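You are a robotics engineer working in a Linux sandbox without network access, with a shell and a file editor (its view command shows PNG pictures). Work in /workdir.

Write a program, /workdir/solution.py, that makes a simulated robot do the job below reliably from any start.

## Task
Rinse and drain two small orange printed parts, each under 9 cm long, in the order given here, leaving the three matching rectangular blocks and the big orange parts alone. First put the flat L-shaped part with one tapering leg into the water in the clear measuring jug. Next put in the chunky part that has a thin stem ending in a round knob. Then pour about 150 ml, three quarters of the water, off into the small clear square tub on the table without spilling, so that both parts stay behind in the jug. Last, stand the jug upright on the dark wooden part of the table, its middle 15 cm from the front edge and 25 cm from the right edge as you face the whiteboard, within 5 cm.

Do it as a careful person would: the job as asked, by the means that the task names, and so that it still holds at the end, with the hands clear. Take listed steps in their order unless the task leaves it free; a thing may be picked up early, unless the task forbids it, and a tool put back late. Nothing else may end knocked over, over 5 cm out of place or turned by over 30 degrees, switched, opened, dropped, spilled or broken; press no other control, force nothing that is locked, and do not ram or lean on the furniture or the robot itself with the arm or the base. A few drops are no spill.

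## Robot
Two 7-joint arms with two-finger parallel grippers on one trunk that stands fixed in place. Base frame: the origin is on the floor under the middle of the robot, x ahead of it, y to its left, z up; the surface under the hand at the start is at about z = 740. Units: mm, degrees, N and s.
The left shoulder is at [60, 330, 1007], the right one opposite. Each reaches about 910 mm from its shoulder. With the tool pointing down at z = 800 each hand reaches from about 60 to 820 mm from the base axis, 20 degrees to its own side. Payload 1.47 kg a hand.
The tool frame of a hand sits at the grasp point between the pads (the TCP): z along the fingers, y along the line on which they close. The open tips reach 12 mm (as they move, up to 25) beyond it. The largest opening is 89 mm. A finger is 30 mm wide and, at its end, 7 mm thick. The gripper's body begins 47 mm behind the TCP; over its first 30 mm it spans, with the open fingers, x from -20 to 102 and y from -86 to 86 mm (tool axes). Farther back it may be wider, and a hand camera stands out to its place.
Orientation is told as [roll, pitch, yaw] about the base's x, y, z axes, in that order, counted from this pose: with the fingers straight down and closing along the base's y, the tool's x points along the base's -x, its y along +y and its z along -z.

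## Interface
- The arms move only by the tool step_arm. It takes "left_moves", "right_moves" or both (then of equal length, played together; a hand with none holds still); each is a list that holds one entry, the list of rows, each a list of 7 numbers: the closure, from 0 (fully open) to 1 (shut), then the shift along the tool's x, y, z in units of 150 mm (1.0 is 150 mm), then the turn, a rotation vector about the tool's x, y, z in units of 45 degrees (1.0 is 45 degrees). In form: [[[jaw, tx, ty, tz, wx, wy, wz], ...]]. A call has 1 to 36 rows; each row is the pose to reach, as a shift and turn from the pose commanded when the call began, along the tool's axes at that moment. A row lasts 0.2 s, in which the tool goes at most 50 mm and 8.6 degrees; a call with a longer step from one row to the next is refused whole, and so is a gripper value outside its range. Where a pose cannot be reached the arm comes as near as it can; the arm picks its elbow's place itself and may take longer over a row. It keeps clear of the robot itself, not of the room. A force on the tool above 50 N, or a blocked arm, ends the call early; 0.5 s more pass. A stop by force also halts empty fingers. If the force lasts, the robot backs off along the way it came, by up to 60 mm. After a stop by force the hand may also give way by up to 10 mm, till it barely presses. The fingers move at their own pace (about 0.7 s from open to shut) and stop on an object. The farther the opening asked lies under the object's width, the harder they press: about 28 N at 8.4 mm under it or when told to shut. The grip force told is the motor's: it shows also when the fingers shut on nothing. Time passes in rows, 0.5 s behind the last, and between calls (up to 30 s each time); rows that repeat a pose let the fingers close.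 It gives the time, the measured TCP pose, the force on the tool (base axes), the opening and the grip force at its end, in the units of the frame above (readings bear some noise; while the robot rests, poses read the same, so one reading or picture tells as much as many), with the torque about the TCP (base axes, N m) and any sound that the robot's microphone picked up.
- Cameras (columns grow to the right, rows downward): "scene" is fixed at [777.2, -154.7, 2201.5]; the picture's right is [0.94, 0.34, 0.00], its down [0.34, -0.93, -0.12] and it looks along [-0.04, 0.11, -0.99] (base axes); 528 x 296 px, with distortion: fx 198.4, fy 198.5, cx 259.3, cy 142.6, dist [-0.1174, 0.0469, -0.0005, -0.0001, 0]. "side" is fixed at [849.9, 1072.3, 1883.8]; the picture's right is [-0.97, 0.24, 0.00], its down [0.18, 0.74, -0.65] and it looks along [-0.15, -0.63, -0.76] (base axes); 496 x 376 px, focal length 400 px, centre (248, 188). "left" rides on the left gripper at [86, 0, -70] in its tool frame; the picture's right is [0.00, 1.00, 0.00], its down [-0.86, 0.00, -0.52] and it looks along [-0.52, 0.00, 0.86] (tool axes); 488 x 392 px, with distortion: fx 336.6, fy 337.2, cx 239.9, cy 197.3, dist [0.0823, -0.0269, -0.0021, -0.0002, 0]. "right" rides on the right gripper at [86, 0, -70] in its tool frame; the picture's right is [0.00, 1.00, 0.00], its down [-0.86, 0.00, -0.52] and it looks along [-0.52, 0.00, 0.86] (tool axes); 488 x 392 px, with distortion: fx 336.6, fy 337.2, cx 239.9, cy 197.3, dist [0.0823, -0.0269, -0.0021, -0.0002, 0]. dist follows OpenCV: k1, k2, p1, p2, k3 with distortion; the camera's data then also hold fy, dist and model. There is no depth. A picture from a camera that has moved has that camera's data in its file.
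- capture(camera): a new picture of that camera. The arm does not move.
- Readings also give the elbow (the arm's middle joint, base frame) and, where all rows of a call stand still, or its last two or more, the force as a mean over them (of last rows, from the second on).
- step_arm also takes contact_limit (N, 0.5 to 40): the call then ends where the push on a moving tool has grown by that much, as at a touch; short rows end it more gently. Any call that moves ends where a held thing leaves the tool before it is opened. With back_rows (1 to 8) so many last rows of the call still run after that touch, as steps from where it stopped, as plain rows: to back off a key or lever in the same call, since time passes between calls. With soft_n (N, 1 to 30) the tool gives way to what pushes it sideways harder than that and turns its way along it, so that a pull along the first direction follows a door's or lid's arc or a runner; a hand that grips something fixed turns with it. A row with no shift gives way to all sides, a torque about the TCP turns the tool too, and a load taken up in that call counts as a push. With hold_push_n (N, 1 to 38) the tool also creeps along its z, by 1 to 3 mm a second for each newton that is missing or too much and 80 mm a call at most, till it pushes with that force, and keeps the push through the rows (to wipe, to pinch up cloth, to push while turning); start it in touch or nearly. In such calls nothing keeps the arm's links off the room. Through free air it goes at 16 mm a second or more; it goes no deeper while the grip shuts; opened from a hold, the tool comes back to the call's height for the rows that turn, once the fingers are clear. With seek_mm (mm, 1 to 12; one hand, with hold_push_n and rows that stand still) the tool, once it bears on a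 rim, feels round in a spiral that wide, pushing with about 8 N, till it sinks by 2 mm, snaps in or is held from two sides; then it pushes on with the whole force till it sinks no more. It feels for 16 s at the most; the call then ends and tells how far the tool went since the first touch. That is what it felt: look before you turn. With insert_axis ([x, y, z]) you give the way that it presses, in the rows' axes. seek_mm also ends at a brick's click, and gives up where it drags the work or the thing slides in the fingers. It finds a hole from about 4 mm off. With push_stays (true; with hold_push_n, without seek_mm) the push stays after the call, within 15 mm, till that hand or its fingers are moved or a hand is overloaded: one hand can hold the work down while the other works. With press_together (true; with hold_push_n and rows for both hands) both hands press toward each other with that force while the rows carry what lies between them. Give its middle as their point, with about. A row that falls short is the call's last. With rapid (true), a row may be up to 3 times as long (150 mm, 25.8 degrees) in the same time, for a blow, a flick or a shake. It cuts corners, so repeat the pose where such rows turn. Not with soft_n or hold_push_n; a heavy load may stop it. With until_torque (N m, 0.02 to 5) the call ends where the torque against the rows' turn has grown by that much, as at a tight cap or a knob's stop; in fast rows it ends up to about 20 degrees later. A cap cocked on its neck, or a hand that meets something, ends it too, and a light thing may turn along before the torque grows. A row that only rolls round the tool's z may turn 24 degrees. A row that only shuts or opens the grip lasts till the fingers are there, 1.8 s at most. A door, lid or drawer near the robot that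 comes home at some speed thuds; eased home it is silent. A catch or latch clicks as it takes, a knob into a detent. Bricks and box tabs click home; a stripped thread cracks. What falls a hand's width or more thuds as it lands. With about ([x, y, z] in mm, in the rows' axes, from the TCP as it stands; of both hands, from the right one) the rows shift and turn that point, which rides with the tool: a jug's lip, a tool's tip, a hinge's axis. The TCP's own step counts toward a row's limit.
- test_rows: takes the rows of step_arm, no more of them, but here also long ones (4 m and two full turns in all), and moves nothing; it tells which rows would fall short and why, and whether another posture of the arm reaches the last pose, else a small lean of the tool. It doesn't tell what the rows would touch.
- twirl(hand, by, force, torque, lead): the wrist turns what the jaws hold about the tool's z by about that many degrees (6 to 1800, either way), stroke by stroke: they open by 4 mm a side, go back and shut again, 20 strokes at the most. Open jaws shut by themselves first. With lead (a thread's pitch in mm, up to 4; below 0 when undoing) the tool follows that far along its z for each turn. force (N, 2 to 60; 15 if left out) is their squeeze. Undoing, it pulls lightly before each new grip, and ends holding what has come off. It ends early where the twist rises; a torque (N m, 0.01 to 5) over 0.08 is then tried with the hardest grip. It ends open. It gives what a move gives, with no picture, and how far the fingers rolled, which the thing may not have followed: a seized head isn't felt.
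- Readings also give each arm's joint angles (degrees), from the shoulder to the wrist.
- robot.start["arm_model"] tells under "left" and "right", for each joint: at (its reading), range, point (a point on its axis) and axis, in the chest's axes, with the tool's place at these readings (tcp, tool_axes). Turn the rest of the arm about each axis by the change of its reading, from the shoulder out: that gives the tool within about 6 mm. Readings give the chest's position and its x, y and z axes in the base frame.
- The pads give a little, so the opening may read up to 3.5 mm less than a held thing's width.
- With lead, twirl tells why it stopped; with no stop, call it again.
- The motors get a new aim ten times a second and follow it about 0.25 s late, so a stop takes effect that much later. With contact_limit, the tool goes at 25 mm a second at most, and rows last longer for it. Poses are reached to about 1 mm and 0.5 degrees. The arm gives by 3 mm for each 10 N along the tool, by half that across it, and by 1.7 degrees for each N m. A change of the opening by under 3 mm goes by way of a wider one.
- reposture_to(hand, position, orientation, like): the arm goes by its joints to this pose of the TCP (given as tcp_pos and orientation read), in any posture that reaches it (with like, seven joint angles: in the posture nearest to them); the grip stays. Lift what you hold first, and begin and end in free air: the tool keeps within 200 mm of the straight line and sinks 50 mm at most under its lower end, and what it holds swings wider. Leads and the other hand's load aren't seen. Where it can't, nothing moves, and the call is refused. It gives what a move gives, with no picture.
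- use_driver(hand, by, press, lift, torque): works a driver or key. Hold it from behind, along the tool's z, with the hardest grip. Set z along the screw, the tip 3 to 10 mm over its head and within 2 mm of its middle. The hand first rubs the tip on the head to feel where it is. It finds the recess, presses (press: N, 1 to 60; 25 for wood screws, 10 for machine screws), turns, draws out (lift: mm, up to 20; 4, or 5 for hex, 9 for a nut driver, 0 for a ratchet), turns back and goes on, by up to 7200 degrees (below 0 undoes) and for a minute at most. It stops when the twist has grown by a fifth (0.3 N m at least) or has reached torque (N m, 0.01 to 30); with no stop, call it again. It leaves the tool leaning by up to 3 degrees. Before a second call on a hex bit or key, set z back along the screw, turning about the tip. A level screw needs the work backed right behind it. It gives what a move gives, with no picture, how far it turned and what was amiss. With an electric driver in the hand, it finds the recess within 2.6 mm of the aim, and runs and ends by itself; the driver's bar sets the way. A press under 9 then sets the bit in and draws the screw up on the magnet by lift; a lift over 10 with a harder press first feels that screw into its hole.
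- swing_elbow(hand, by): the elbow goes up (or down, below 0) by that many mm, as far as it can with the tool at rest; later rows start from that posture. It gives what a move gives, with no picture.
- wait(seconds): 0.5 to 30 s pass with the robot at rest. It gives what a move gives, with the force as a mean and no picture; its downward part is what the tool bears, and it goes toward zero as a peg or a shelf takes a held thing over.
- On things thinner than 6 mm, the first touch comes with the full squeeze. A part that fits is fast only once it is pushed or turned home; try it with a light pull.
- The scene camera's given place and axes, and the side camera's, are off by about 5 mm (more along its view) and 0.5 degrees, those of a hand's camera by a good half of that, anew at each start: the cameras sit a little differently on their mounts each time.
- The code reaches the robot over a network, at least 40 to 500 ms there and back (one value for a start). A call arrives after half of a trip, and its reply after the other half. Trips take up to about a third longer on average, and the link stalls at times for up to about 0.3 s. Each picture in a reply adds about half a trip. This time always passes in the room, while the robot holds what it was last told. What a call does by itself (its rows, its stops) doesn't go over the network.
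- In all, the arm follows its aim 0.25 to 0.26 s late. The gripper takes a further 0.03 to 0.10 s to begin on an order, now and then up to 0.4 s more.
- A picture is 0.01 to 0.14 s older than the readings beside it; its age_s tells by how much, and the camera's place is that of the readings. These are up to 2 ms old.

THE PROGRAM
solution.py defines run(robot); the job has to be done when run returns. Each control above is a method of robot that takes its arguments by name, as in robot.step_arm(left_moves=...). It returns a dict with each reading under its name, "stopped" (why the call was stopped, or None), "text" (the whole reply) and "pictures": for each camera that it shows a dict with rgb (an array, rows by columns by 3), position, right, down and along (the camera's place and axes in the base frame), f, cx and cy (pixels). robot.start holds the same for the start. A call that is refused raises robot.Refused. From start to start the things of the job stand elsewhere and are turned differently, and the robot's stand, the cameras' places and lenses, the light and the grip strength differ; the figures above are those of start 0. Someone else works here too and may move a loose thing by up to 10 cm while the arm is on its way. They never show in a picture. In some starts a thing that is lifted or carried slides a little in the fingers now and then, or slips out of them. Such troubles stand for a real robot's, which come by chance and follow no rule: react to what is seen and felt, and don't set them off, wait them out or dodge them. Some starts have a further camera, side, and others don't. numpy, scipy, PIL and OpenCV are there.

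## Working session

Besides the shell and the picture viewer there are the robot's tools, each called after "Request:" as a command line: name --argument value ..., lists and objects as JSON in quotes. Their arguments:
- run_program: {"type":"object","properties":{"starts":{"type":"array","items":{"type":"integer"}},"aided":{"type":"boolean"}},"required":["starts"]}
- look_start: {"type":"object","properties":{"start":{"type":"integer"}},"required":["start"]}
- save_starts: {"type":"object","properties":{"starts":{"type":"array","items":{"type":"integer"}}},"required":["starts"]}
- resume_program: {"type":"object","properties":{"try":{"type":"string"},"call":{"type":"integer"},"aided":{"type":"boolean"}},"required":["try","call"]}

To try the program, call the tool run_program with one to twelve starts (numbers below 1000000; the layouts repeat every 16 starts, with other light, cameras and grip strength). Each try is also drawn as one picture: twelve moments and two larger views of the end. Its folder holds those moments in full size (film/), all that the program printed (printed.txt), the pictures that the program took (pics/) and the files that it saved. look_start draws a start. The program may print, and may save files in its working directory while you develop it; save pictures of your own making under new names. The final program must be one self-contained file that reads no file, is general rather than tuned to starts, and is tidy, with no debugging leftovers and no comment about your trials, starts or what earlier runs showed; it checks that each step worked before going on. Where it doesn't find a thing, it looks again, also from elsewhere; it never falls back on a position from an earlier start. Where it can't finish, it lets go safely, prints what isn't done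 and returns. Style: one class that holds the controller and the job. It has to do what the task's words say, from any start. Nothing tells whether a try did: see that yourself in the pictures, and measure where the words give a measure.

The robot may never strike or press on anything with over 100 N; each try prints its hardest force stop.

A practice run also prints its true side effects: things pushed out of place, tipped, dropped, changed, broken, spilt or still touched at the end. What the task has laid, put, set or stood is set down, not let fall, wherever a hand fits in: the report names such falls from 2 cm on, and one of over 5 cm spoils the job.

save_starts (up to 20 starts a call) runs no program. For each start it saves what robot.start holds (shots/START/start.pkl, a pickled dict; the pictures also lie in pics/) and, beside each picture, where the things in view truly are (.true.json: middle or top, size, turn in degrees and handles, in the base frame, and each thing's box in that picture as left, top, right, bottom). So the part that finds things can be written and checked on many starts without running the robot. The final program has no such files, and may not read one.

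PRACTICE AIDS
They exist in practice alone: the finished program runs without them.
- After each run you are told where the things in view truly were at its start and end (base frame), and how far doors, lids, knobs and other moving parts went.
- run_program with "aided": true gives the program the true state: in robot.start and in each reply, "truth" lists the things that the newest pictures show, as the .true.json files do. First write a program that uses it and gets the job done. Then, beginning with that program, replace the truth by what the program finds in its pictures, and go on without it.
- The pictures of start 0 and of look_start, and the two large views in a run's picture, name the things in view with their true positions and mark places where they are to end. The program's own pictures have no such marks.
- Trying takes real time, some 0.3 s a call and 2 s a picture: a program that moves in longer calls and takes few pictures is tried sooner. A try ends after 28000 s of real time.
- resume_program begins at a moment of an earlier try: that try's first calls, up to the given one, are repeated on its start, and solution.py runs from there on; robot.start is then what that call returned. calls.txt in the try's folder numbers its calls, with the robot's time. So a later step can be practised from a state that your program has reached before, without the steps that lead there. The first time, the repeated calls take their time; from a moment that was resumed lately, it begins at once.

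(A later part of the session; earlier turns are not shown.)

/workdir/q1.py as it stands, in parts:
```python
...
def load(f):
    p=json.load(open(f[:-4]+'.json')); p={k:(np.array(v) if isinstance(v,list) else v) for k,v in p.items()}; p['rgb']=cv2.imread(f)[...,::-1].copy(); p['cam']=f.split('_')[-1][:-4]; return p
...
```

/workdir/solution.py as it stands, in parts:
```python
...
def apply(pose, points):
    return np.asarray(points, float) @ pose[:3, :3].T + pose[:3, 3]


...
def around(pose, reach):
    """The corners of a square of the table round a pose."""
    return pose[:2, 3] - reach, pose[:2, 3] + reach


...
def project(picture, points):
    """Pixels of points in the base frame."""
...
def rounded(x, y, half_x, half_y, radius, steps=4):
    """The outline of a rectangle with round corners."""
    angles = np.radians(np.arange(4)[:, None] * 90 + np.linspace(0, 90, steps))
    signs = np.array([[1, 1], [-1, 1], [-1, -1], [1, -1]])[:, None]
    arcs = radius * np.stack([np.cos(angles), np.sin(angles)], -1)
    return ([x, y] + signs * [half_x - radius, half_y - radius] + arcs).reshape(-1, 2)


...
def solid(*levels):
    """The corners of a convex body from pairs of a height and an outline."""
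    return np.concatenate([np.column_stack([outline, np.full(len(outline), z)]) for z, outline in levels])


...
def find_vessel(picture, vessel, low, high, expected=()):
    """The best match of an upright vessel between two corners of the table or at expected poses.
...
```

Request:
run_program --starts '[41,42,43,44,45,46,47,48,49,50,51,52]'

```text
start 41: the program ran to its end; ended at 423 s after 113 calls; force stops 0; side effects: none; picture: runs/025_start41/film.png
truly, at the start (base frame, mm): printed gripper finger middle [715.0, 346.0, 747.0], turned -152.0 degrees; measuring jug middle [482.0, -75.0, 812.0], turned -90.0 degrees; printed pivot arm middle [690.0, -33.0, 753.0], turned -141.0 degrees; empty parts tub middle [448.0, 229.0, 782.0], turned -80.0 degrees; work table top [763.0, 140.0, 740.0], turned -90.0 degrees; signal wire middle [594.0, -66.0, 741.0]
truly, at the end (base frame, mm): printed gripper finger middle [471.0, -192.0, 798.0], turned 134.0 degrees; measuring jug middle [432.0, -224.0, 812.0], turned -130.0 degrees; printed pivot arm middle [454.0, -201.0, 767.0], turned 123.0 degrees; empty parts tub middle [448.0, 229.0, 782.0], turned -80.0 degrees; work table top [763.0, 140.0, 740.0], turned -90.0 degrees; cycloid disc middle [562.0, 430.0, 744.0], turned -90.0 degrees; harness wire middle [582.0, -621.0, 772.0]
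truly, parts that move: block three brass insert slides from 0 (shut) to 4 (open) mm: 0 at the start, 0 to 0 on the way, 0 at the end; block two brass insert slides from 0 (shut) to 4 (open) mm: 0 at the start, 0 to 0 on the way, 0 at the end; block one brass insert slides from 0 (shut) to 4 (open) mm: 0 at the start, 0 to 0 on the way, 0 at the end; motor six rotor turns from 0 (shut) to 360 (open) degrees: 0 at the start, 0 to 0 on the way, 0 at the end
The job is done.

start 42: the program ran to its end; ended at 495 s after 145 calls; force stops 0; side effects: none; picture: runs/025_start42/film.png
truly, at the start (base frame, mm): printed gripper finger middle [754.0, 336.0, 747.0], turned -80.0 degrees; measuring jug middle [482.0, -125.0, 812.0], turned -90.0 degrees; printed pivot arm middle [786.0, -158.0, 753.0], turned -105.0 degrees; empty parts tub middle [421.0, 183.0, 782.0], turned -121.0 degrees; work table top [763.0, 90.0, 740.0], turned -90.0 degrees; rubber stud cap middle [674.0, 626.0, 765.0], turned -176.0 degrees; reset lever middle [701.0, 628.0, 771.0], turned to 0.3 degrees (shut 0.0, open 35.0); trip button middle [711.0, 600.0, 776.0], slid to -0.0 (shut 0.0, open 3.0); circuit breaker middle [707.0, 616.0, 757.0], turned -176.0 degrees; rubber stud cap middle [741.0, 605.0, 765.0], turned -176.0 degrees; signal wire middle [594.0, -116.0, 741.0]; signal wire middle [596.0, -114.0, 741.0]; wrapped terminal strip middle [710.0, 498.0, 751.0], turned -179.0 degrees
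truly, at the end (base frame, mm): printed gripper finger middle [435.0, -299.0, 763.0], turned -2.0 degrees; measuring jug middle [427.0, -269.0, 812.0], turned 91.0 degrees; printed pivot arm middle [410.0, -296.0, 789.0], turned 36.0 degrees; empty parts tub middle [421.0, 183.0, 782.0], turned -121.0 degrees; work table top [763.0, 90.0, 740.0], turned -90.0 degrees
truly, parts that move: reset lever turns from 0 (shut) to 35 (open) degrees: 0.3 at the start, 0.3 to 0.3 on the way, 0.3 at the end; trip button slides from 0 (shut) to 3 (open) mm: -0 at the start, -0 to -0 on the way, -0 at the end; block three brass insert slides from 0 (shut) to 4 (open) mm: 0 at the start, 0 to 0 on the way, 0 at the end; block two brass insert slides from 0 (shut) to 4 (open) mm: 0 at the start, 0 to 0 on the way, 0 at the end; block one brass insert slides from 0 (shut) to 4 (open) mm: 0 at the start, 0 to 0 on the way, 0 at the end; motor six rotor turns from 0 (shut) to 360 (open) degrees: 0 at the start, 0 to 0 on the way, 0 at the end
The job is done.

start 43: the program ran to its end; ended at 472 s after 133 calls; force stops 0; side effects: none; picture: runs/025_start43/film.png
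truly, at the start (base frame, mm): printed gripper finger middle [626.0, 292.0, 747.0], turned 179.0 degrees; measuring jug middle [482.0, -25.0, 812.0], turned -90.0 degrees; printed pivot arm middle [813.0, -64.0, 753.0], turned -29.0 degrees; empty parts tub middle [444.0, 191.0, 782.0], turned -16.0 degrees; work table top [763.0, 190.0, 740.0], turned -90.0 degrees; block two brass insert middle [550.0, 235.0, 757.0], slid to 0.0 (shut 0.0, open 4.0); block three brass insert middle [550.0, 170.0, 757.0], slid to 0.0 (shut 0.0, open 4.0); printed mount block middle [550.0, 235.0, 748.0], turned -95.0 degrees; printed mount block middle [550.0, 170.0, 748.0], turned -87.0 degrees; block one brass insert middle [550.0, 300.0, 757.0], slid to 0.0 (shut 0.0, open 4.0); printed mount block middle [550.0, 300.0, 748.0], turned -86.0 degrees; new ring bearing middle [562.0, 390.0, 743.0], turned -90.0 degrees
truly, at the end (base frame, mm): printed gripper finger middle [447.0, -142.0, 761.0], turned 12.0 degrees; measuring jug middle [427.0, -173.0, 812.0], turned -130.0 degrees; printed pivot arm middle [452.0, -176.0, 777.0], turned -56.0 degrees; empty parts tub middle [444.0, 191.0, 782.0], turned -16.0 degrees; work table top [763.0, 190.0, 740.0], turned -90.0 degrees; harness wire middle [582.0, -571.0, 772.0]; cycloid disc middle [562.0, 480.0, 744.0], turned -90.0 degrees; harness wire middle [568.0, -576.0, 756.0]; harness wire middle [593.0, -595.0, 772.0]
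truly, parts that move: block two brass insert slides from 0 (shut) to 4 (open) mm: 0 at the start, 0 to 0 on the way, 0 at the end; block three brass insert slides from 0 (shut) to 4 (open) mm: 0 at the start, 0 to 0 on the way, 0 at the end; block one brass insert slides from 0 (shut) to 4 (open) mm: 0 at the start, 0 to 0 on the way, 0 at the end; trip button slides from 0 (shut) to 3 (open) mm: -0 at the start, -0 to -0 on the way, -0 at the end; motor six rotor turns from 0 (shut) to 360 (open) degrees: 0 at the start, 0 to 0 on the way, 0 at the end
The job is done.

start 44: the program ran to its end; ended at 471 s after 148 calls; force stops 0; side effects: none; picture: runs/025_start44/film.png
truly, at the start (base frame, mm): printed gripper finger middle [647.0, 353.0, 747.0], turned 132.0 degrees; measuring jug middle [432.0, -75.0, 812.0], turned -90.0 degrees; printed pivot arm middle [789.0, -96.0, 753.0], turned 154.0 degrees; empty parts tub middle [404.0, 84.0, 782.0], turned 169.0 degrees; work table top [713.0, 140.0, 740.0], turned -90.0 degrees; block two brass insert middle [500.0, 185.0, 757.0], slid to 0.0 (shut 0.0, open 4.0)
truly, at the end (base frame, mm): printed gripper finger middle [409.0, -202.0, 759.0], turned -40.0 degrees; measuring jug middle [384.0, -224.0, 812.0], turned -131.0 degrees; printed pivot arm middle [403.0, -195.0, 792.0], turned 99.0 degrees; empty parts tub middle [404.0, 84.0, 782.0], turned 169.0 degrees; work table top [713.0, 140.0, 740.0], turned -90.0 degrees; cycloid disc middle [512.0, 430.0, 744.0], turned -90.0 degrees; harness wire middle [532.0, -621.0, 772.0]; harness wire middle [543.0, -645.0, 772.0]; harness wire middle [518.0, -626.0, 756.0]; harness wire middle [542.0, -609.0, 755.0]; heat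 shrink pack middle [667.0, -690.0, 872.0], turned -90.0 degrees
truly, parts that move: block two brass insert slides from 0 (shut) to 4 (open) mm: 0 at the start, 0 to 0 on the way, 0 at the end; block three brass insert slides from 0 (shut) to 4 (open) mm: 0 at the start, 0 to 0 on the way, 0 at the end; block one brass insert slides from 0 (shut) to 4 (open) mm: 0 at the start, 0 to 0 on the way, 0 at the end; motor six rotor turns from 0 (shut) to 360 (open) degrees: 0 at the start, 0 to 0 on the way, 0 at the end; iron heat key slides from 0 (shut) to 2 (open) mm: -0 at the start, -0 to -0 on the way, -0 at the end; press carriage slides from 0 (shut) to 32 (open) mm: -0 at the start, -0 to -0 on the way, -0 at the end
The job is done.

start 45: the program ran to its end; ended at 412 s after 123 calls; force stops 0; side effects: none; picture: runs/025_start45/film.png
truly, at the start (base frame, mm): printed gripper finger middle [629.0, 372.0, 747.0], turned 6.0 degrees; measuring jug middle [418.0, 3.0, 812.0], turned 67.0 degrees; printed pivot arm middle [658.0, 18.0, 753.0], turned 23.0 degrees; empty parts tub middle [370.0, 160.0, 782.0], turned 179.0 degrees; work table top [713.0, 190.0, 740.0], turned -90.0 degrees; block two brass insert middle [500.0, 235.0, 757.0], slid to 0.0 (shut 0.0, open 4.0); printed mount block middle [500.0, 170.0, 748.0], turned -87.0 degrees; printed mount block middle [500.0, 235.0, 748.0], turned -95.0 degrees
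truly, at the end (base frame, mm): printed gripper finger middle [337.0, -191.0, 797.0], turned -67.0 degrees; measuring jug middle [377.0, -168.0, 812.0], turned 46.0 degrees; printed pivot arm middle [350.0, -189.0, 767.0], turned -57.0 degrees; empty parts tub middle [370.0, 160.0, 782.0], turned 179.0 degrees; work table top [713.0, 190.0, 740.0], turned -90.0 degrees; harness wire middle [532.0, -571.0, 772.0]; cycloid disc middle [512.0, 480.0, 744.0], turned -90.0 degrees; heat shrink pack middle [667.0, -640.0, 872.0], turned -90.0 degrees; harness wire middle [543.0, -595.0, 772.0]; harness wire middle [518.0, -576.0, 756.0]; harness wire middle [540.0, -607.0, 767.0]; harness wire middle [542.0, -559.0, 755.0]; new ring bearing middle [512.0, 390.0, 743.0], turned -90.0 degrees; harness wire middle [531.0, -649.0, 773.0]; block one brass insert middle [500.0, 300.0, 757.0], slid to 0.0 (shut 0.0, open 4.0)
truly, parts that move: block two brass insert slides from 0 (shut) to 4 (open) mm: 0 at the start, 0 to 0 on the way, 0 at the end; block three brass insert slides from 0 (shut) to 4 (open) mm: 0 at the start, 0 to 0 on the way, 0 at the end; block one brass insert slides from 0 (shut) to 4 (open) mm: 0 at the start, 0 to 0 on the way, 0 at the end; motor six rotor turns from 0 (shut) to 360 (open) degrees: 0 at the start, 0 to 0 on the way, 0 at the end; iron heat key slides from 0 (shut) to 2 (open) mm: -0 at the start, -0 to -0 on the way, -0 at the end
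The job is done.

start 46: the program ran to its end; ended at 400 s after 114 calls; force stops 0; side effects: none; picture: runs/025_start46/film.png
truly, at the start (base frame, mm): printed gripper finger middle [663.0, 214.0, 747.0], turned 150.0 degrees; measuring jug middle [425.0, -120.0, 812.0], turned 62.0 degrees; printed pivot arm middle [632.0, -116.0, 753.0], turned 12.0 degrees; empty parts tub middle [398.0, 228.0, 782.0], turned -49.0 degrees; work table top [713.0, 90.0, 740.0], turned -90.0 degrees; block three brass insert middle [500.0, 70.0, 757.0], slid to 0.0 (shut 0.0, open 4.0); printed mount block middle [500.0, 135.0, 748.0], turned -95.0 degrees
truly, at the end (base frame, mm): printed gripper finger middle [364.0, -287.0, 765.0], turned 161.0 degrees; measuring jug middle [382.0, -269.0, 812.0], turned 82.0 degrees; printed pivot arm middle [382.0, -293.0, 757.0], turned 22.0 degrees; empty parts tub middle [398.0, 228.0, 782.0], turned -49.0 degrees; work table top [713.0, 90.0, 740.0], turned -90.0 degrees; cycloid disc middle [512.0, 380.0, 744.0], turned -90.0 degrees; harness wire middle [532.0, -671.0, 772.0]
truly, parts that move: block three brass insert slides from 0 (shut) to 4 (open) mm: 0 at the start, 0 to 0 on the way, 0 at the end; block one brass insert slides from 0 (shut) to 4 (open) mm: 0 at the start, 0 to 0 on the way, 0 at the end; block two brass insert slides from 0 (shut) to 4 (open) mm: 0 at the start, 0 to 0 on the way, 0 at the end; motor six rotor turns from 0 (shut) to 360 (open) degrees: 0 at the start, 0 to 0 on the way, 0 at the end; iron heat key slides from 0 (shut) to 2 (open) mm: -0 at the start, -0 to -0 on the way, -0 at the end
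The job is done.

start 47: the program ran to its end; ended at 395 s after 116 calls; force stops 0; side effects: none; picture: runs/025_start47/film.png
truly, at the start (base frame, mm): printed gripper finger middle [747.0, 271.0, 747.0], turned 29.0 degrees; measuring jug middle [532.0, -75.0, 812.0], turned -90.0 degrees; printed pivot arm middle [826.0, -111.0, 753.0], turned 97.0 degrees; empty parts tub middle [464.0, 86.0, 782.0], turned 137.0 degrees; work table top [813.0, 140.0, 740.0], turned -90.0 degrees
truly, at the end (base frame, mm): printed gripper finger middle [471.0, -187.0, 775.0], turned 56.0 degrees; measuring jug middle [482.0, -220.0, 812.0], turned -50.0 degrees; printed pivot arm middle [445.0, -220.0, 782.0], turned 59.0 degrees; empty parts tub middle [464.0, 86.0, 782.0], turned 137.0 degrees; work table top [813.0, 140.0, 740.0], turned -90.0 degrees
truly, parts that move: block three brass insert slides from 0 (shut) to 4 (open) mm: 0 at the start, 0 to 0 on the way, 0 at the end; block two brass insert slides from 0 (shut) to 4 (open) mm: 0 at the start, 0 to 0 on the way, 0 at the end; block one brass insert slides from 0 (shut) to 4 (open) mm: 0 at the start, 0 to 0 on the way, 0 at the end; motor six rotor turns from 0 (shut) to 360 (open) degrees: 0 at the start, 0 to 0 on the way, 0 at the end
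The job is done.

start 48: the program ran to its end; ended at 408 s after 114 calls; force stops 0; side effects: none; picture: runs/025_start48/film.png
truly, at the start (base frame, mm): printed gripper finger middle [684.0, 448.0, 747.0], turned -92.0 degrees; measuring jug middle [482.0, -25.0, 812.0], turned -90.0 degrees; printed pivot arm middle [679.0, 2.0, 753.0], turned -21.0 degrees; empty parts tub middle [457.0, 135.0, 782.0], turned -2.0 degrees; work table top [763.0, 190.0, 740.0], turned -90.0 degrees
truly, at the end (base frame, mm): printed gripper finger middle [422.0, -135.0, 763.0], turned 177.0 degrees; measuring jug middle [420.0, -170.0, 812.0], turned -110.0 degrees; printed pivot arm middle [441.0, -161.0, 777.0], turned -2.0 degrees; empty parts tub middle [457.0, 135.0, 782.0], turned -2.0 degrees; work table top [763.0, 190.0, 740.0], turned -90.0 degrees; harness wire middle [582.0, -571.0, 772.0]; cycloid disc middle [562.0, 480.0, 744.0], turned -90.0 degrees; harness wire middle [568.0, -576.0, 756.0]; harness wire middle [593.0, -595.0, 772.0]
truly, parts that move: block three brass insert slides from 0 (shut) to 4 (open) mm: 0 at the start, 0 to 0 on the way, 0 at the end; block two brass insert slides from 0 (shut) to 4 (open) mm: 0 at the start, 0 to 0 on the way, 0 at the end; block one brass insert slides from 0 (shut) to 4 (open) mm: 0 at the start, 0 to 0 on the way, 0 at the end; motor six rotor turns from 0 (shut) to 360 (open) degrees: 0 at the start, 0 to 0 on the way, 0 at the end
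The job is done.

start 49: the program ran to its end; ended at 434 s after 121 calls; force stops 0; side effects: none; picture: runs/025_start49/film.png
truly, at the start (base frame, mm): printed gripper finger middle [669.0, 512.0, 747.0], turned -177.0 degrees; measuring jug middle [432.0, -25.0, 812.0], turned -90.0 degrees; printed pivot arm middle [762.0, -38.0, 753.0], turned 78.0 degrees; empty parts tub middle [383.0, 285.0, 782.0], turned -147.0 degrees; work table top [713.0, 190.0, 740.0], turned -90.0 degrees
truly, at the end (base frame, mm): printed gripper finger middle [380.0, -143.0, 763.0], turned 160.0 degrees; measuring jug middle [373.0, -174.0, 812.0], turned -109.0 degrees; printed pivot arm middle [380.0, -139.0, 787.0], turned 101.0 degrees; empty parts tub middle [383.0, 285.0, 782.0], turned -147.0 degrees; work table top [713.0, 190.0, 740.0], turned -90.0 degrees; harness wire middle [532.0, -571.0, 772.0]; cycloid disc middle [512.0, 480.0, 744.0], turned -90.0 degrees; heat shrink pack middle [667.0, -640.0, 872.0], turned -90.0 degrees; harness wire middle [543.0, -595.0, 772.0]; harness wire middle [518.0, -576.0, 756.0]; harness wire middle [540.0, -607.0, 767.0]; harness wire middle [542.0, -559.0, 755.0]; new ring bearing middle [512.0, 390.0, 743.0], turned -90.0 degrees; harness wire middle [531.0, -649.0, 773.0]; block one brass insert middle [500.0, 300.0, 757.0], slid to 0.0 (shut 0.0, open 4.0)
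truly, parts that move: block two brass insert slides from 0 (shut) to 4 (open) mm: 0 at the start, 0 to 0 on the way, 0 at the end; block three brass insert slides from 0 (shut) to 4 (open) mm: 0 at the start, 0 to 0 on the way, 0 at the end; block one brass insert slides from 0 (shut) to 4 (open) mm: 0 at the start, 0 to 0 on the way, 0 at the end; trip button slides from 0 (shut) to 3 (open) mm: -0 at the start, -0 to -0 on the way, -0 at the end; iron heat key slides from 0 (shut) to 2 (open) mm: -0 at the start, -0 to -0 on the way, -0 at the end
The job is done.

start 50: the program ran to its end; ended at 436 s after 130 calls; force stops 0; side effects: none; picture: runs/025_start50/film.png
truly, at the start (base frame, mm): printed gripper finger middle [672.0, 304.0, 747.0], turned -131.0 degrees; measuring jug middle [482.0, -125.0, 812.0], turned -90.0 degrees; printed pivot arm middle [770.0, -200.0, 753.0], turned -118.0 degrees; empty parts tub middle [423.0, 162.0, 782.0], turned -146.0 degrees; work table top [763.0, 90.0, 740.0], turned -90.0 degrees; block three brass insert middle [550.0, 70.0, 757.0], slid to 0.0 (shut 0.0, open 4.0); printed mount block middle [550.0, 70.0, 748.0], turned -87.0 degrees; printed mount block middle [550.0, 135.0, 748.0], turned -95.0 degrees; printed mount block middle [550.0, 200.0, 748.0], turned -86.0 degrees
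truly, at the end (base frame, mm): printed gripper finger middle [429.0, -311.0, 773.0], turned -118.0 degrees; measuring jug middle [430.0, -268.0, 812.0], turned 88.0 degrees; printed pivot arm middle [423.0, -279.0, 757.0], turned -44.0 degrees; empty parts tub middle [423.0, 162.0, 782.0], turned -146.0 degrees; work table top [763.0, 90.0, 740.0], turned -90.0 degrees
truly, parts that move: block three brass insert slides from 0 (shut) to 4 (open) mm: 0 at the start, 0 to 0 on the way, 0 at the end; block two brass insert slides from 0 (shut) to 4 (open) mm: 0 at the start, 0 to 0 on the way, 0 at the end; block one brass insert slides from 0 (shut) to 4 (open) mm: 0 at the start, 0 to 0 on the way, 0 at the end; motor six rotor turns from 0 (shut) to 360 (open) degrees: 0 at the start, 0 to 0 on the way, 0 at the end
The job is done.
The jug slipped out of the hand on the way and may have splashed.

start 51: the program ran to its end; ended at 490 s after 148 calls; force stops 0; side effects: none; picture: runs/025_start51/film.png
truly, at the start (base frame, mm): printed gripper finger middle [761.0, 242.0, 747.0], turned 118.0 degrees; measuring jug middle [532.0, -125.0, 812.0], turned -90.0 degrees; printed pivot arm middle [745.0, -25.0, 753.0], turned -159.0 degrees; empty parts tub middle [487.0, 163.0, 782.0], turned -13.0 degrees; work table top [813.0, 90.0, 740.0], turned -90.0 degrees
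truly, at the end (base frame, mm): printed gripper finger middle [497.0, -305.0, 761.0], turned -116.0 degrees; measuring jug middle [482.0, -274.0, 812.0], turned 130.0 degrees; printed pivot arm middle [509.0, -300.0, 788.0], turned 22.0 degrees; empty parts tub middle [487.0, 163.0, 782.0], turned -13.0 degrees; work table top [813.0, 90.0, 740.0], turned -90.0 degrees
truly, parts that move: block three brass insert slides from 0 (shut) to 4 (open) mm: 0 at the start, 0 to 0 on the way, 0 at the end; block two brass insert slides from 0 (shut) to 4 (open) mm: 0 at the start, 0 to 0 on the way, 0 at the end; block one brass insert slides from 0 (shut) to 4 (open) mm: 0 at the start, 0 to 0 on the way, 0 at the end; motor six rotor turns from 0 (shut) to 360 (open) degrees: 0 at the start, 0 to 0 on the way, 0 at the end
The job is done.

start 52: the program ran to its end; ended at 388 s after 110 calls; force stops 0; side effects: none; picture: runs/025_start52/film.png
truly, at the start (base frame, mm): printed gripper finger middle [666.0, 213.0, 747.0], turned -8.0 degrees; measuring jug middle [462.0, -121.0, 812.0], turned 135.0 degrees; printed pivot arm middle [694.0, -127.0, 753.0], turned -103.0 degrees; empty parts tub middle [415.0, 41.0, 782.0], turned -6.0 degrees; work table top [763.0, 90.0, 740.0], turned -90.0 degrees
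truly, at the end (base frame, mm): printed gripper finger middle [422.0, -296.0, 759.0], turned -164.0 degrees; measuring jug middle [425.0, -263.0, 812.0], turned 74.0 degrees; printed pivot arm middle [400.0, -277.0, 777.0], turned -164.0 degrees; empty parts tub middle [415.0, 41.0, 782.0], turned -6.0 degrees; work table top [763.0, 90.0, 740.0], turned -90.0 degrees
truly, parts that move: block two brass insert slides from 0 (shut) to 4 (open) mm: 0 at the start, 0 to 0 on the way, 0 at the end; block three brass insert slides from 0 (shut) to 4 (open) mm: 0 at the start, 0 to 0 on the way, 0 at the end; block one brass insert slides from 0 (shut) to 4 (open) mm: 0 at the start, 0 to 0 on the way, 0 at the end; motor six rotor turns from 0 (shut) to 360 (open) degrees: 0 at the start, 0 to 0 on the way, 0 at the end
The job is done.
```

```bash
cd /workdir && cat runs/025_start50/calls.txt | cut -c1-140 | sed -n 55,130p; ls runs/025_start50/pics | wc -l; ls runs/025_start50/film
```

```text
55 163.5 s step_arm
56 163.7 s capture
57 170.7 s step_arm
58 170.8 s capture
59 174.8 s step_arm
60 174.9 s capture
61 183.6 s capture
62 184.2 s capture
63 184.8 s capture
64 190.0 s step_arm
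65 194.5 s step_arm
66 194.7 s capture
67 197.3 s step_arm
68 201.6 s step_arm
69 203.1 s step_arm
70 203.2 s capture
71 207.6 s step_arm
72 209.8 s wait
73 212.7 s step_arm
74 214.2 s step_arm
75 216.7 s step_arm
76 217.7 s step_arm
77 221.2 s step_arm
78 221.3 s capture
79 226.0 s step_arm
80 226.2 s capture
81 235.1 s capture
82 235.9 s capture
83 236.5 s capture
84 239.7 s step_arm
85 244.2 s step_arm
86 244.3 s capture
87 247.2 s step_arm
88 251.3 s step_arm
89 252.8 s step_arm
90 253.0 s capture
91 259.7 s step_arm
92 261.9 s wait
93 265.3 s step_arm
94 265.5 s capture
95 274.8 s step_arm
96 280.1 s step_arm
97 280.2 s capture
98 283.0 s capture
99 288.3 s step_arm
100 308.9 s wait
101 309.1 s capture
102 310.2 s capture
103 320.0 s step_arm
104 322.6 s wait
105 335.3 s wait
106 335.5 s capture
107 343.0 s step_arm
108 345.6 s wait
109 358.3 s wait
110 358.4 s capture
111 365.3 s step_arm
112 367.9 s wait
113 380.6 s wait
114 386.4 s step_arm
115 392.6 s step_arm
116 392.8 s capture
117 404.4 s step_arm
118 404.5 s capture
119 410.1 s step_arm
120 410.3 s capture
121 416.6 s step_arm
122 417.8 s step_arm
123 420.3 s step_arm
124 421.3 s step_arm
125 423.6 s step_arm
126 426.1 s step_arm
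127 426.3 s capture
128 432.1 s step_arm
129 432.3 s capture
130 436.2 s reposture_to
92
00_0s.png
01_22s.png
02_58s.png
03_80s.png
04_107s.png
05_143s.png
06_171s.png
07_208s.png
08_236s.png
09_280s.png
10_381s.png
11_436s.png
```

View /workdir/runs/025_start50/film.png

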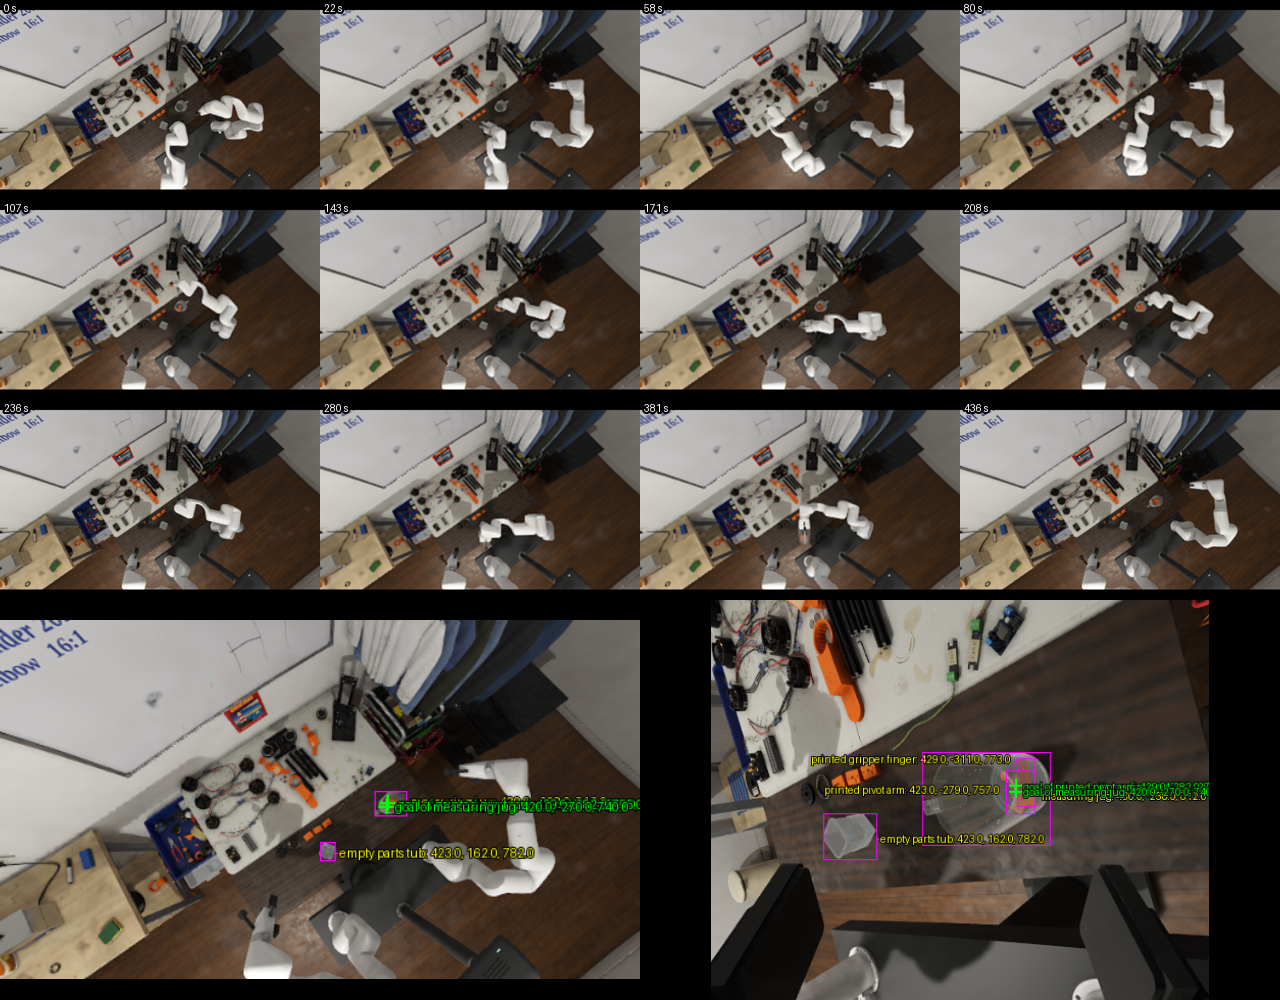

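```bash
cd /workdir && ls runs/025_start50/pics | tail -12; python3 - <<'EOF'
import glob,cv2,json,numpy as np,sys
sys.path.insert(0,'/workdir')
import solution as S
tubs={41:(448,229,-80),42:(421,183,-121),43:(444,191,-16),44:(404,84,169),45:(370,160,179),46:(398,228,-49),47:(464,86,137),48:(457,135,-2),49:(383,285,-147),50:(423,162,-146),51:(487,163,-13),52:(415,41,-6)}
tiles=[]
for s,t in tubs.items():
    f=sorted(glob.glob(f'runs/025_start{s}/pics/*.png'))[-1]
    j=json.load(open(f[:-4]+'.json')); im=cv2.imread(f)
    if s==41: print(j)
    pic={k:(np.array(v) if isinstance(v,list) else v) for k,v in j.items()}
    try: c=S.project(pic,np.array([t[0],t[1],790.]))
    except Exception as e: print(e); c=np.array([244,196])
    x,y=c.astype(int); crop=im[max(0,y-65):y+65,max(0,x-65):x+65]
    tiles.append(cv2.resize(crop,(390,390),interpolation=cv2.INTER_CUBIC))
cv2.imwrite('v/s.png',np.vstack([np.hstack(tiles[i:i+4]) for i in (0,4,8)]))
EOF
```

```text
141_right.json
141_right.png
148_right.json
148_right.png
151_right.json
151_right.png
153_right.json
153_right.png
161_right.json
161_right.png
163_right.json
163_right.png
{'position': [446.5, 189.5, 1140.6], 'right': [-1.0, -0.0019, 0.0028], 'down': [-0.0015, 0.9929, 0.1184], 'along': [-0.003, 0.1185, -0.9929], 'f': 336.6, 'cx': 239.9, 'cy': 197.3, 'fy': 337.2, 'dist': [0.0823, -0.0269, -0.0021, -0.0002, 0], 'model': 'radial', 'age_s': 0.029}
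```

View /workdir/v/s.png

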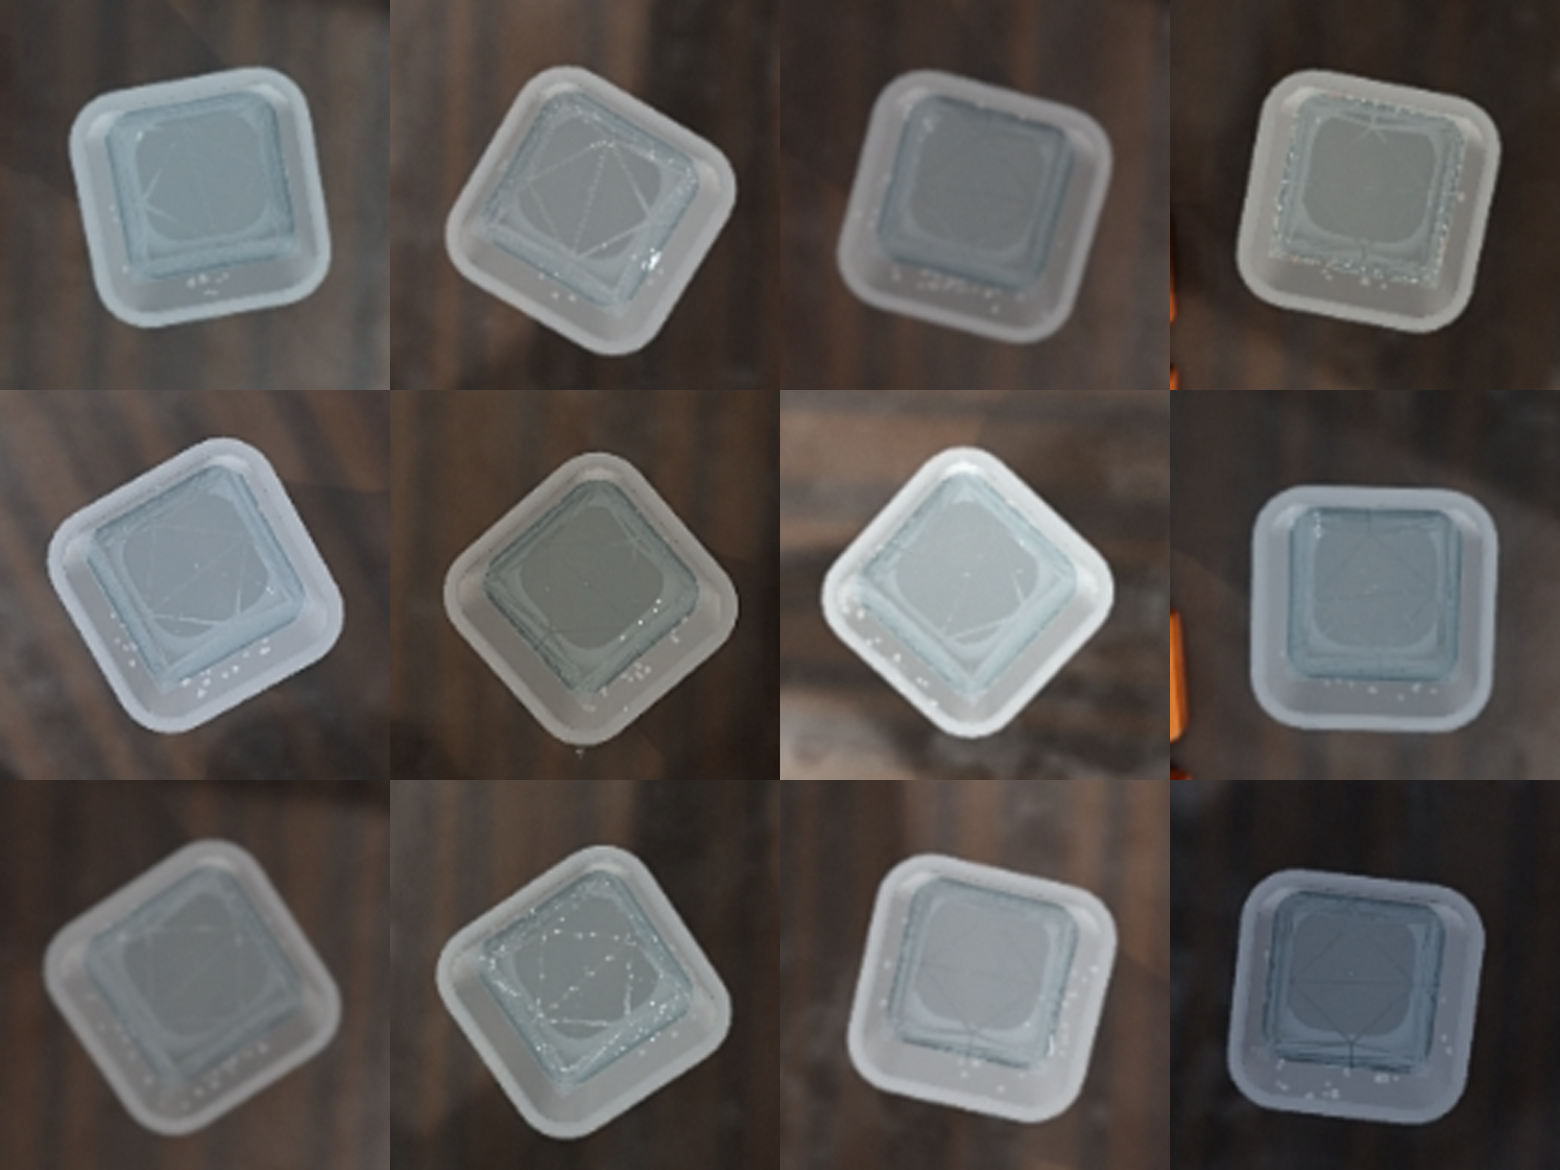

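```bash
cd /workdir && python3 - <<'EOF'
import glob,cv2,pickle,numpy as np,sys
sys.path.insert(0,'/workdir')
import solution as S
tiles=[]
for d in sorted(glob.glob('runs/024_*')):
    sh=pickle.load(open(d+'/shots.pkl','rb'))
    ps=[s for s in sh if s['tag']=='poured']
    p=ps[-2]; tub=p['tub']
    c=S.project(p,tub[:3,3]+[0,0,42]); x,y=c.astype(int); K=6; R=40
    im=cv2.resize(np.ascontiguousarray(p['rgb'][max(0,y-R):y+R,max(0,x-R):x+R,::-1]),(2*R*K,2*R*K),interpolation=cv2.INTER_CUBIC)
    im=np.clip(im.astype(float)*(200/np.percentile(im,97)),0,255).astype(np.uint8)
    tiles.append(im); print(d,p['position'],np.degrees(np.arctan2(p['position'][2]-782,np.linalg.norm(p['position'][:2]-tub[:2,3]))))
cv2.imwrite('v/s.png',np.vstack([np.hstack(tiles[i:i+4]) for i in (0,4)]))
EOF
```

```text
runs/024_start0 [ 426.8 -559.7 1229. ] 32.562827261302495
runs/024_start24 [ 430.6  560.3 1229.6] 42.437072306796736
runs/024_start3 [ 430.5  559.5 1230.5] 48.165559288994224
runs/024_start33 [ 429.6 -560.3 1229.7] 27.91588062275811
runs/024_start35 [ 427.9  560.1 1229.9] 48.06717293494023
runs/024_start38 [ 431.2  559.5 1230.6] 43.46739006665711
runs/024_start39 [ 426.9 -560.6 1229.9] 33.3993718896165
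runs/024_start40 [ 430.4  559.5 1229.8] 42.21753129533681
```

View /workdir/v/s.png

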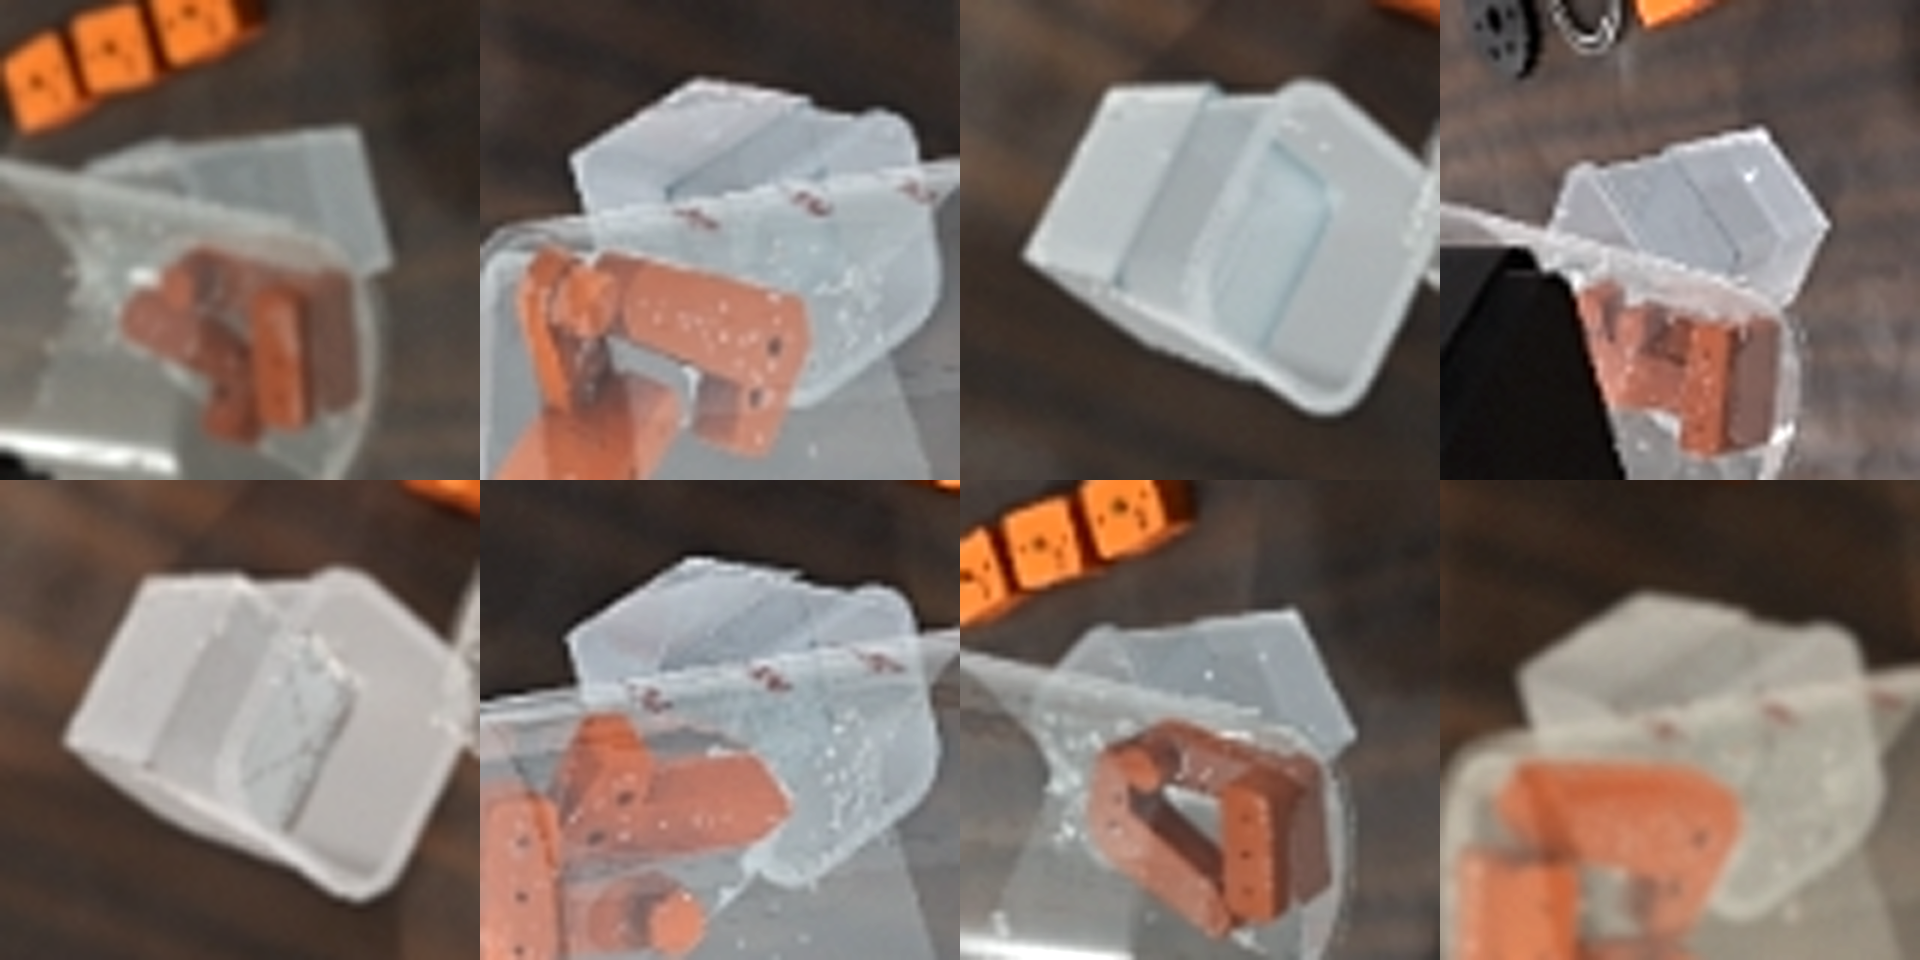

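```bash
cd /workdir && python3 - <<'EOF'
import glob,cv2,pickle,numpy as np,sys
sys.path.insert(0,'/workdir')
import solution as S
tiles=[]
for d in ('runs/024_start3','runs/024_start35'):
    sh=pickle.load(open(d+'/shots.pkl','rb'))
    p=[s for s in sh if s['tag']=='poured'][-2]
    sup,tub=S.find_vessel(p,S.TUB,*S.around(p['tub'],40),[p['tub']])
    c=S.project(p,tub[:3,3]+[0,0,42]); x,y=c.astype(int); K=11; R=40
    im=cv2.resize(np.ascontiguousarray(p['rgb'][y-R:y+R,x-R:x+R,::-1]),(2*R*K,2*R*K),interpolation=cv2.INTER_CUBIC)
    im=np.clip((im.astype(float)-np.percentile(im,60)*0.6)*2.6,0,255).astype(np.uint8)
    for h,col in ((0,(0,0,0)),(40,(0,0,255)),(50,(0,160,0)),(60,(255,0,0)),(85,(0,0,0))):
        w=28.5+9.5*h/85-(2 if 0<h<85 else 0)
        pts=S.project(p,S.apply(tub,S.solid((h,S.rounded(0,0,w,w,8)))))
        cv2.polylines(im,[((pts-[x-R,y-R]+0.5)*K).astype(np.int32)],True,col,1,cv2.LINE_AA)
    tiles.append(im); print(d,sup)
cv2.imwrite('v/s.png',np.hstack(tiles))
for h in (40,45,48,50,55):
    z=np.linspace(2,h,100); w=2*(28.5+9.5*z/85-2); print(h,np.trapezoid(w*w-(4-np.pi)*8**2,z)/1000 if hasattr(np,'trapezoid') else np.trapz(w*w-(4-np.pi)*64,z)/1000)
EOF
grep -h "poured" runs/024_start3/log.txt runs/024_start35/log.txt | grep ml
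```

```text
runs/024_start3 0.773237407207489
runs/024_start35 0.7980825304985046
40 124.62810108668081
45 143.88520214022103
48 155.77695795727965
50 163.8470837606054
55 184.5262379345637
459/1431 poured True 154 ml
367/1111 poured True 144 ml
```

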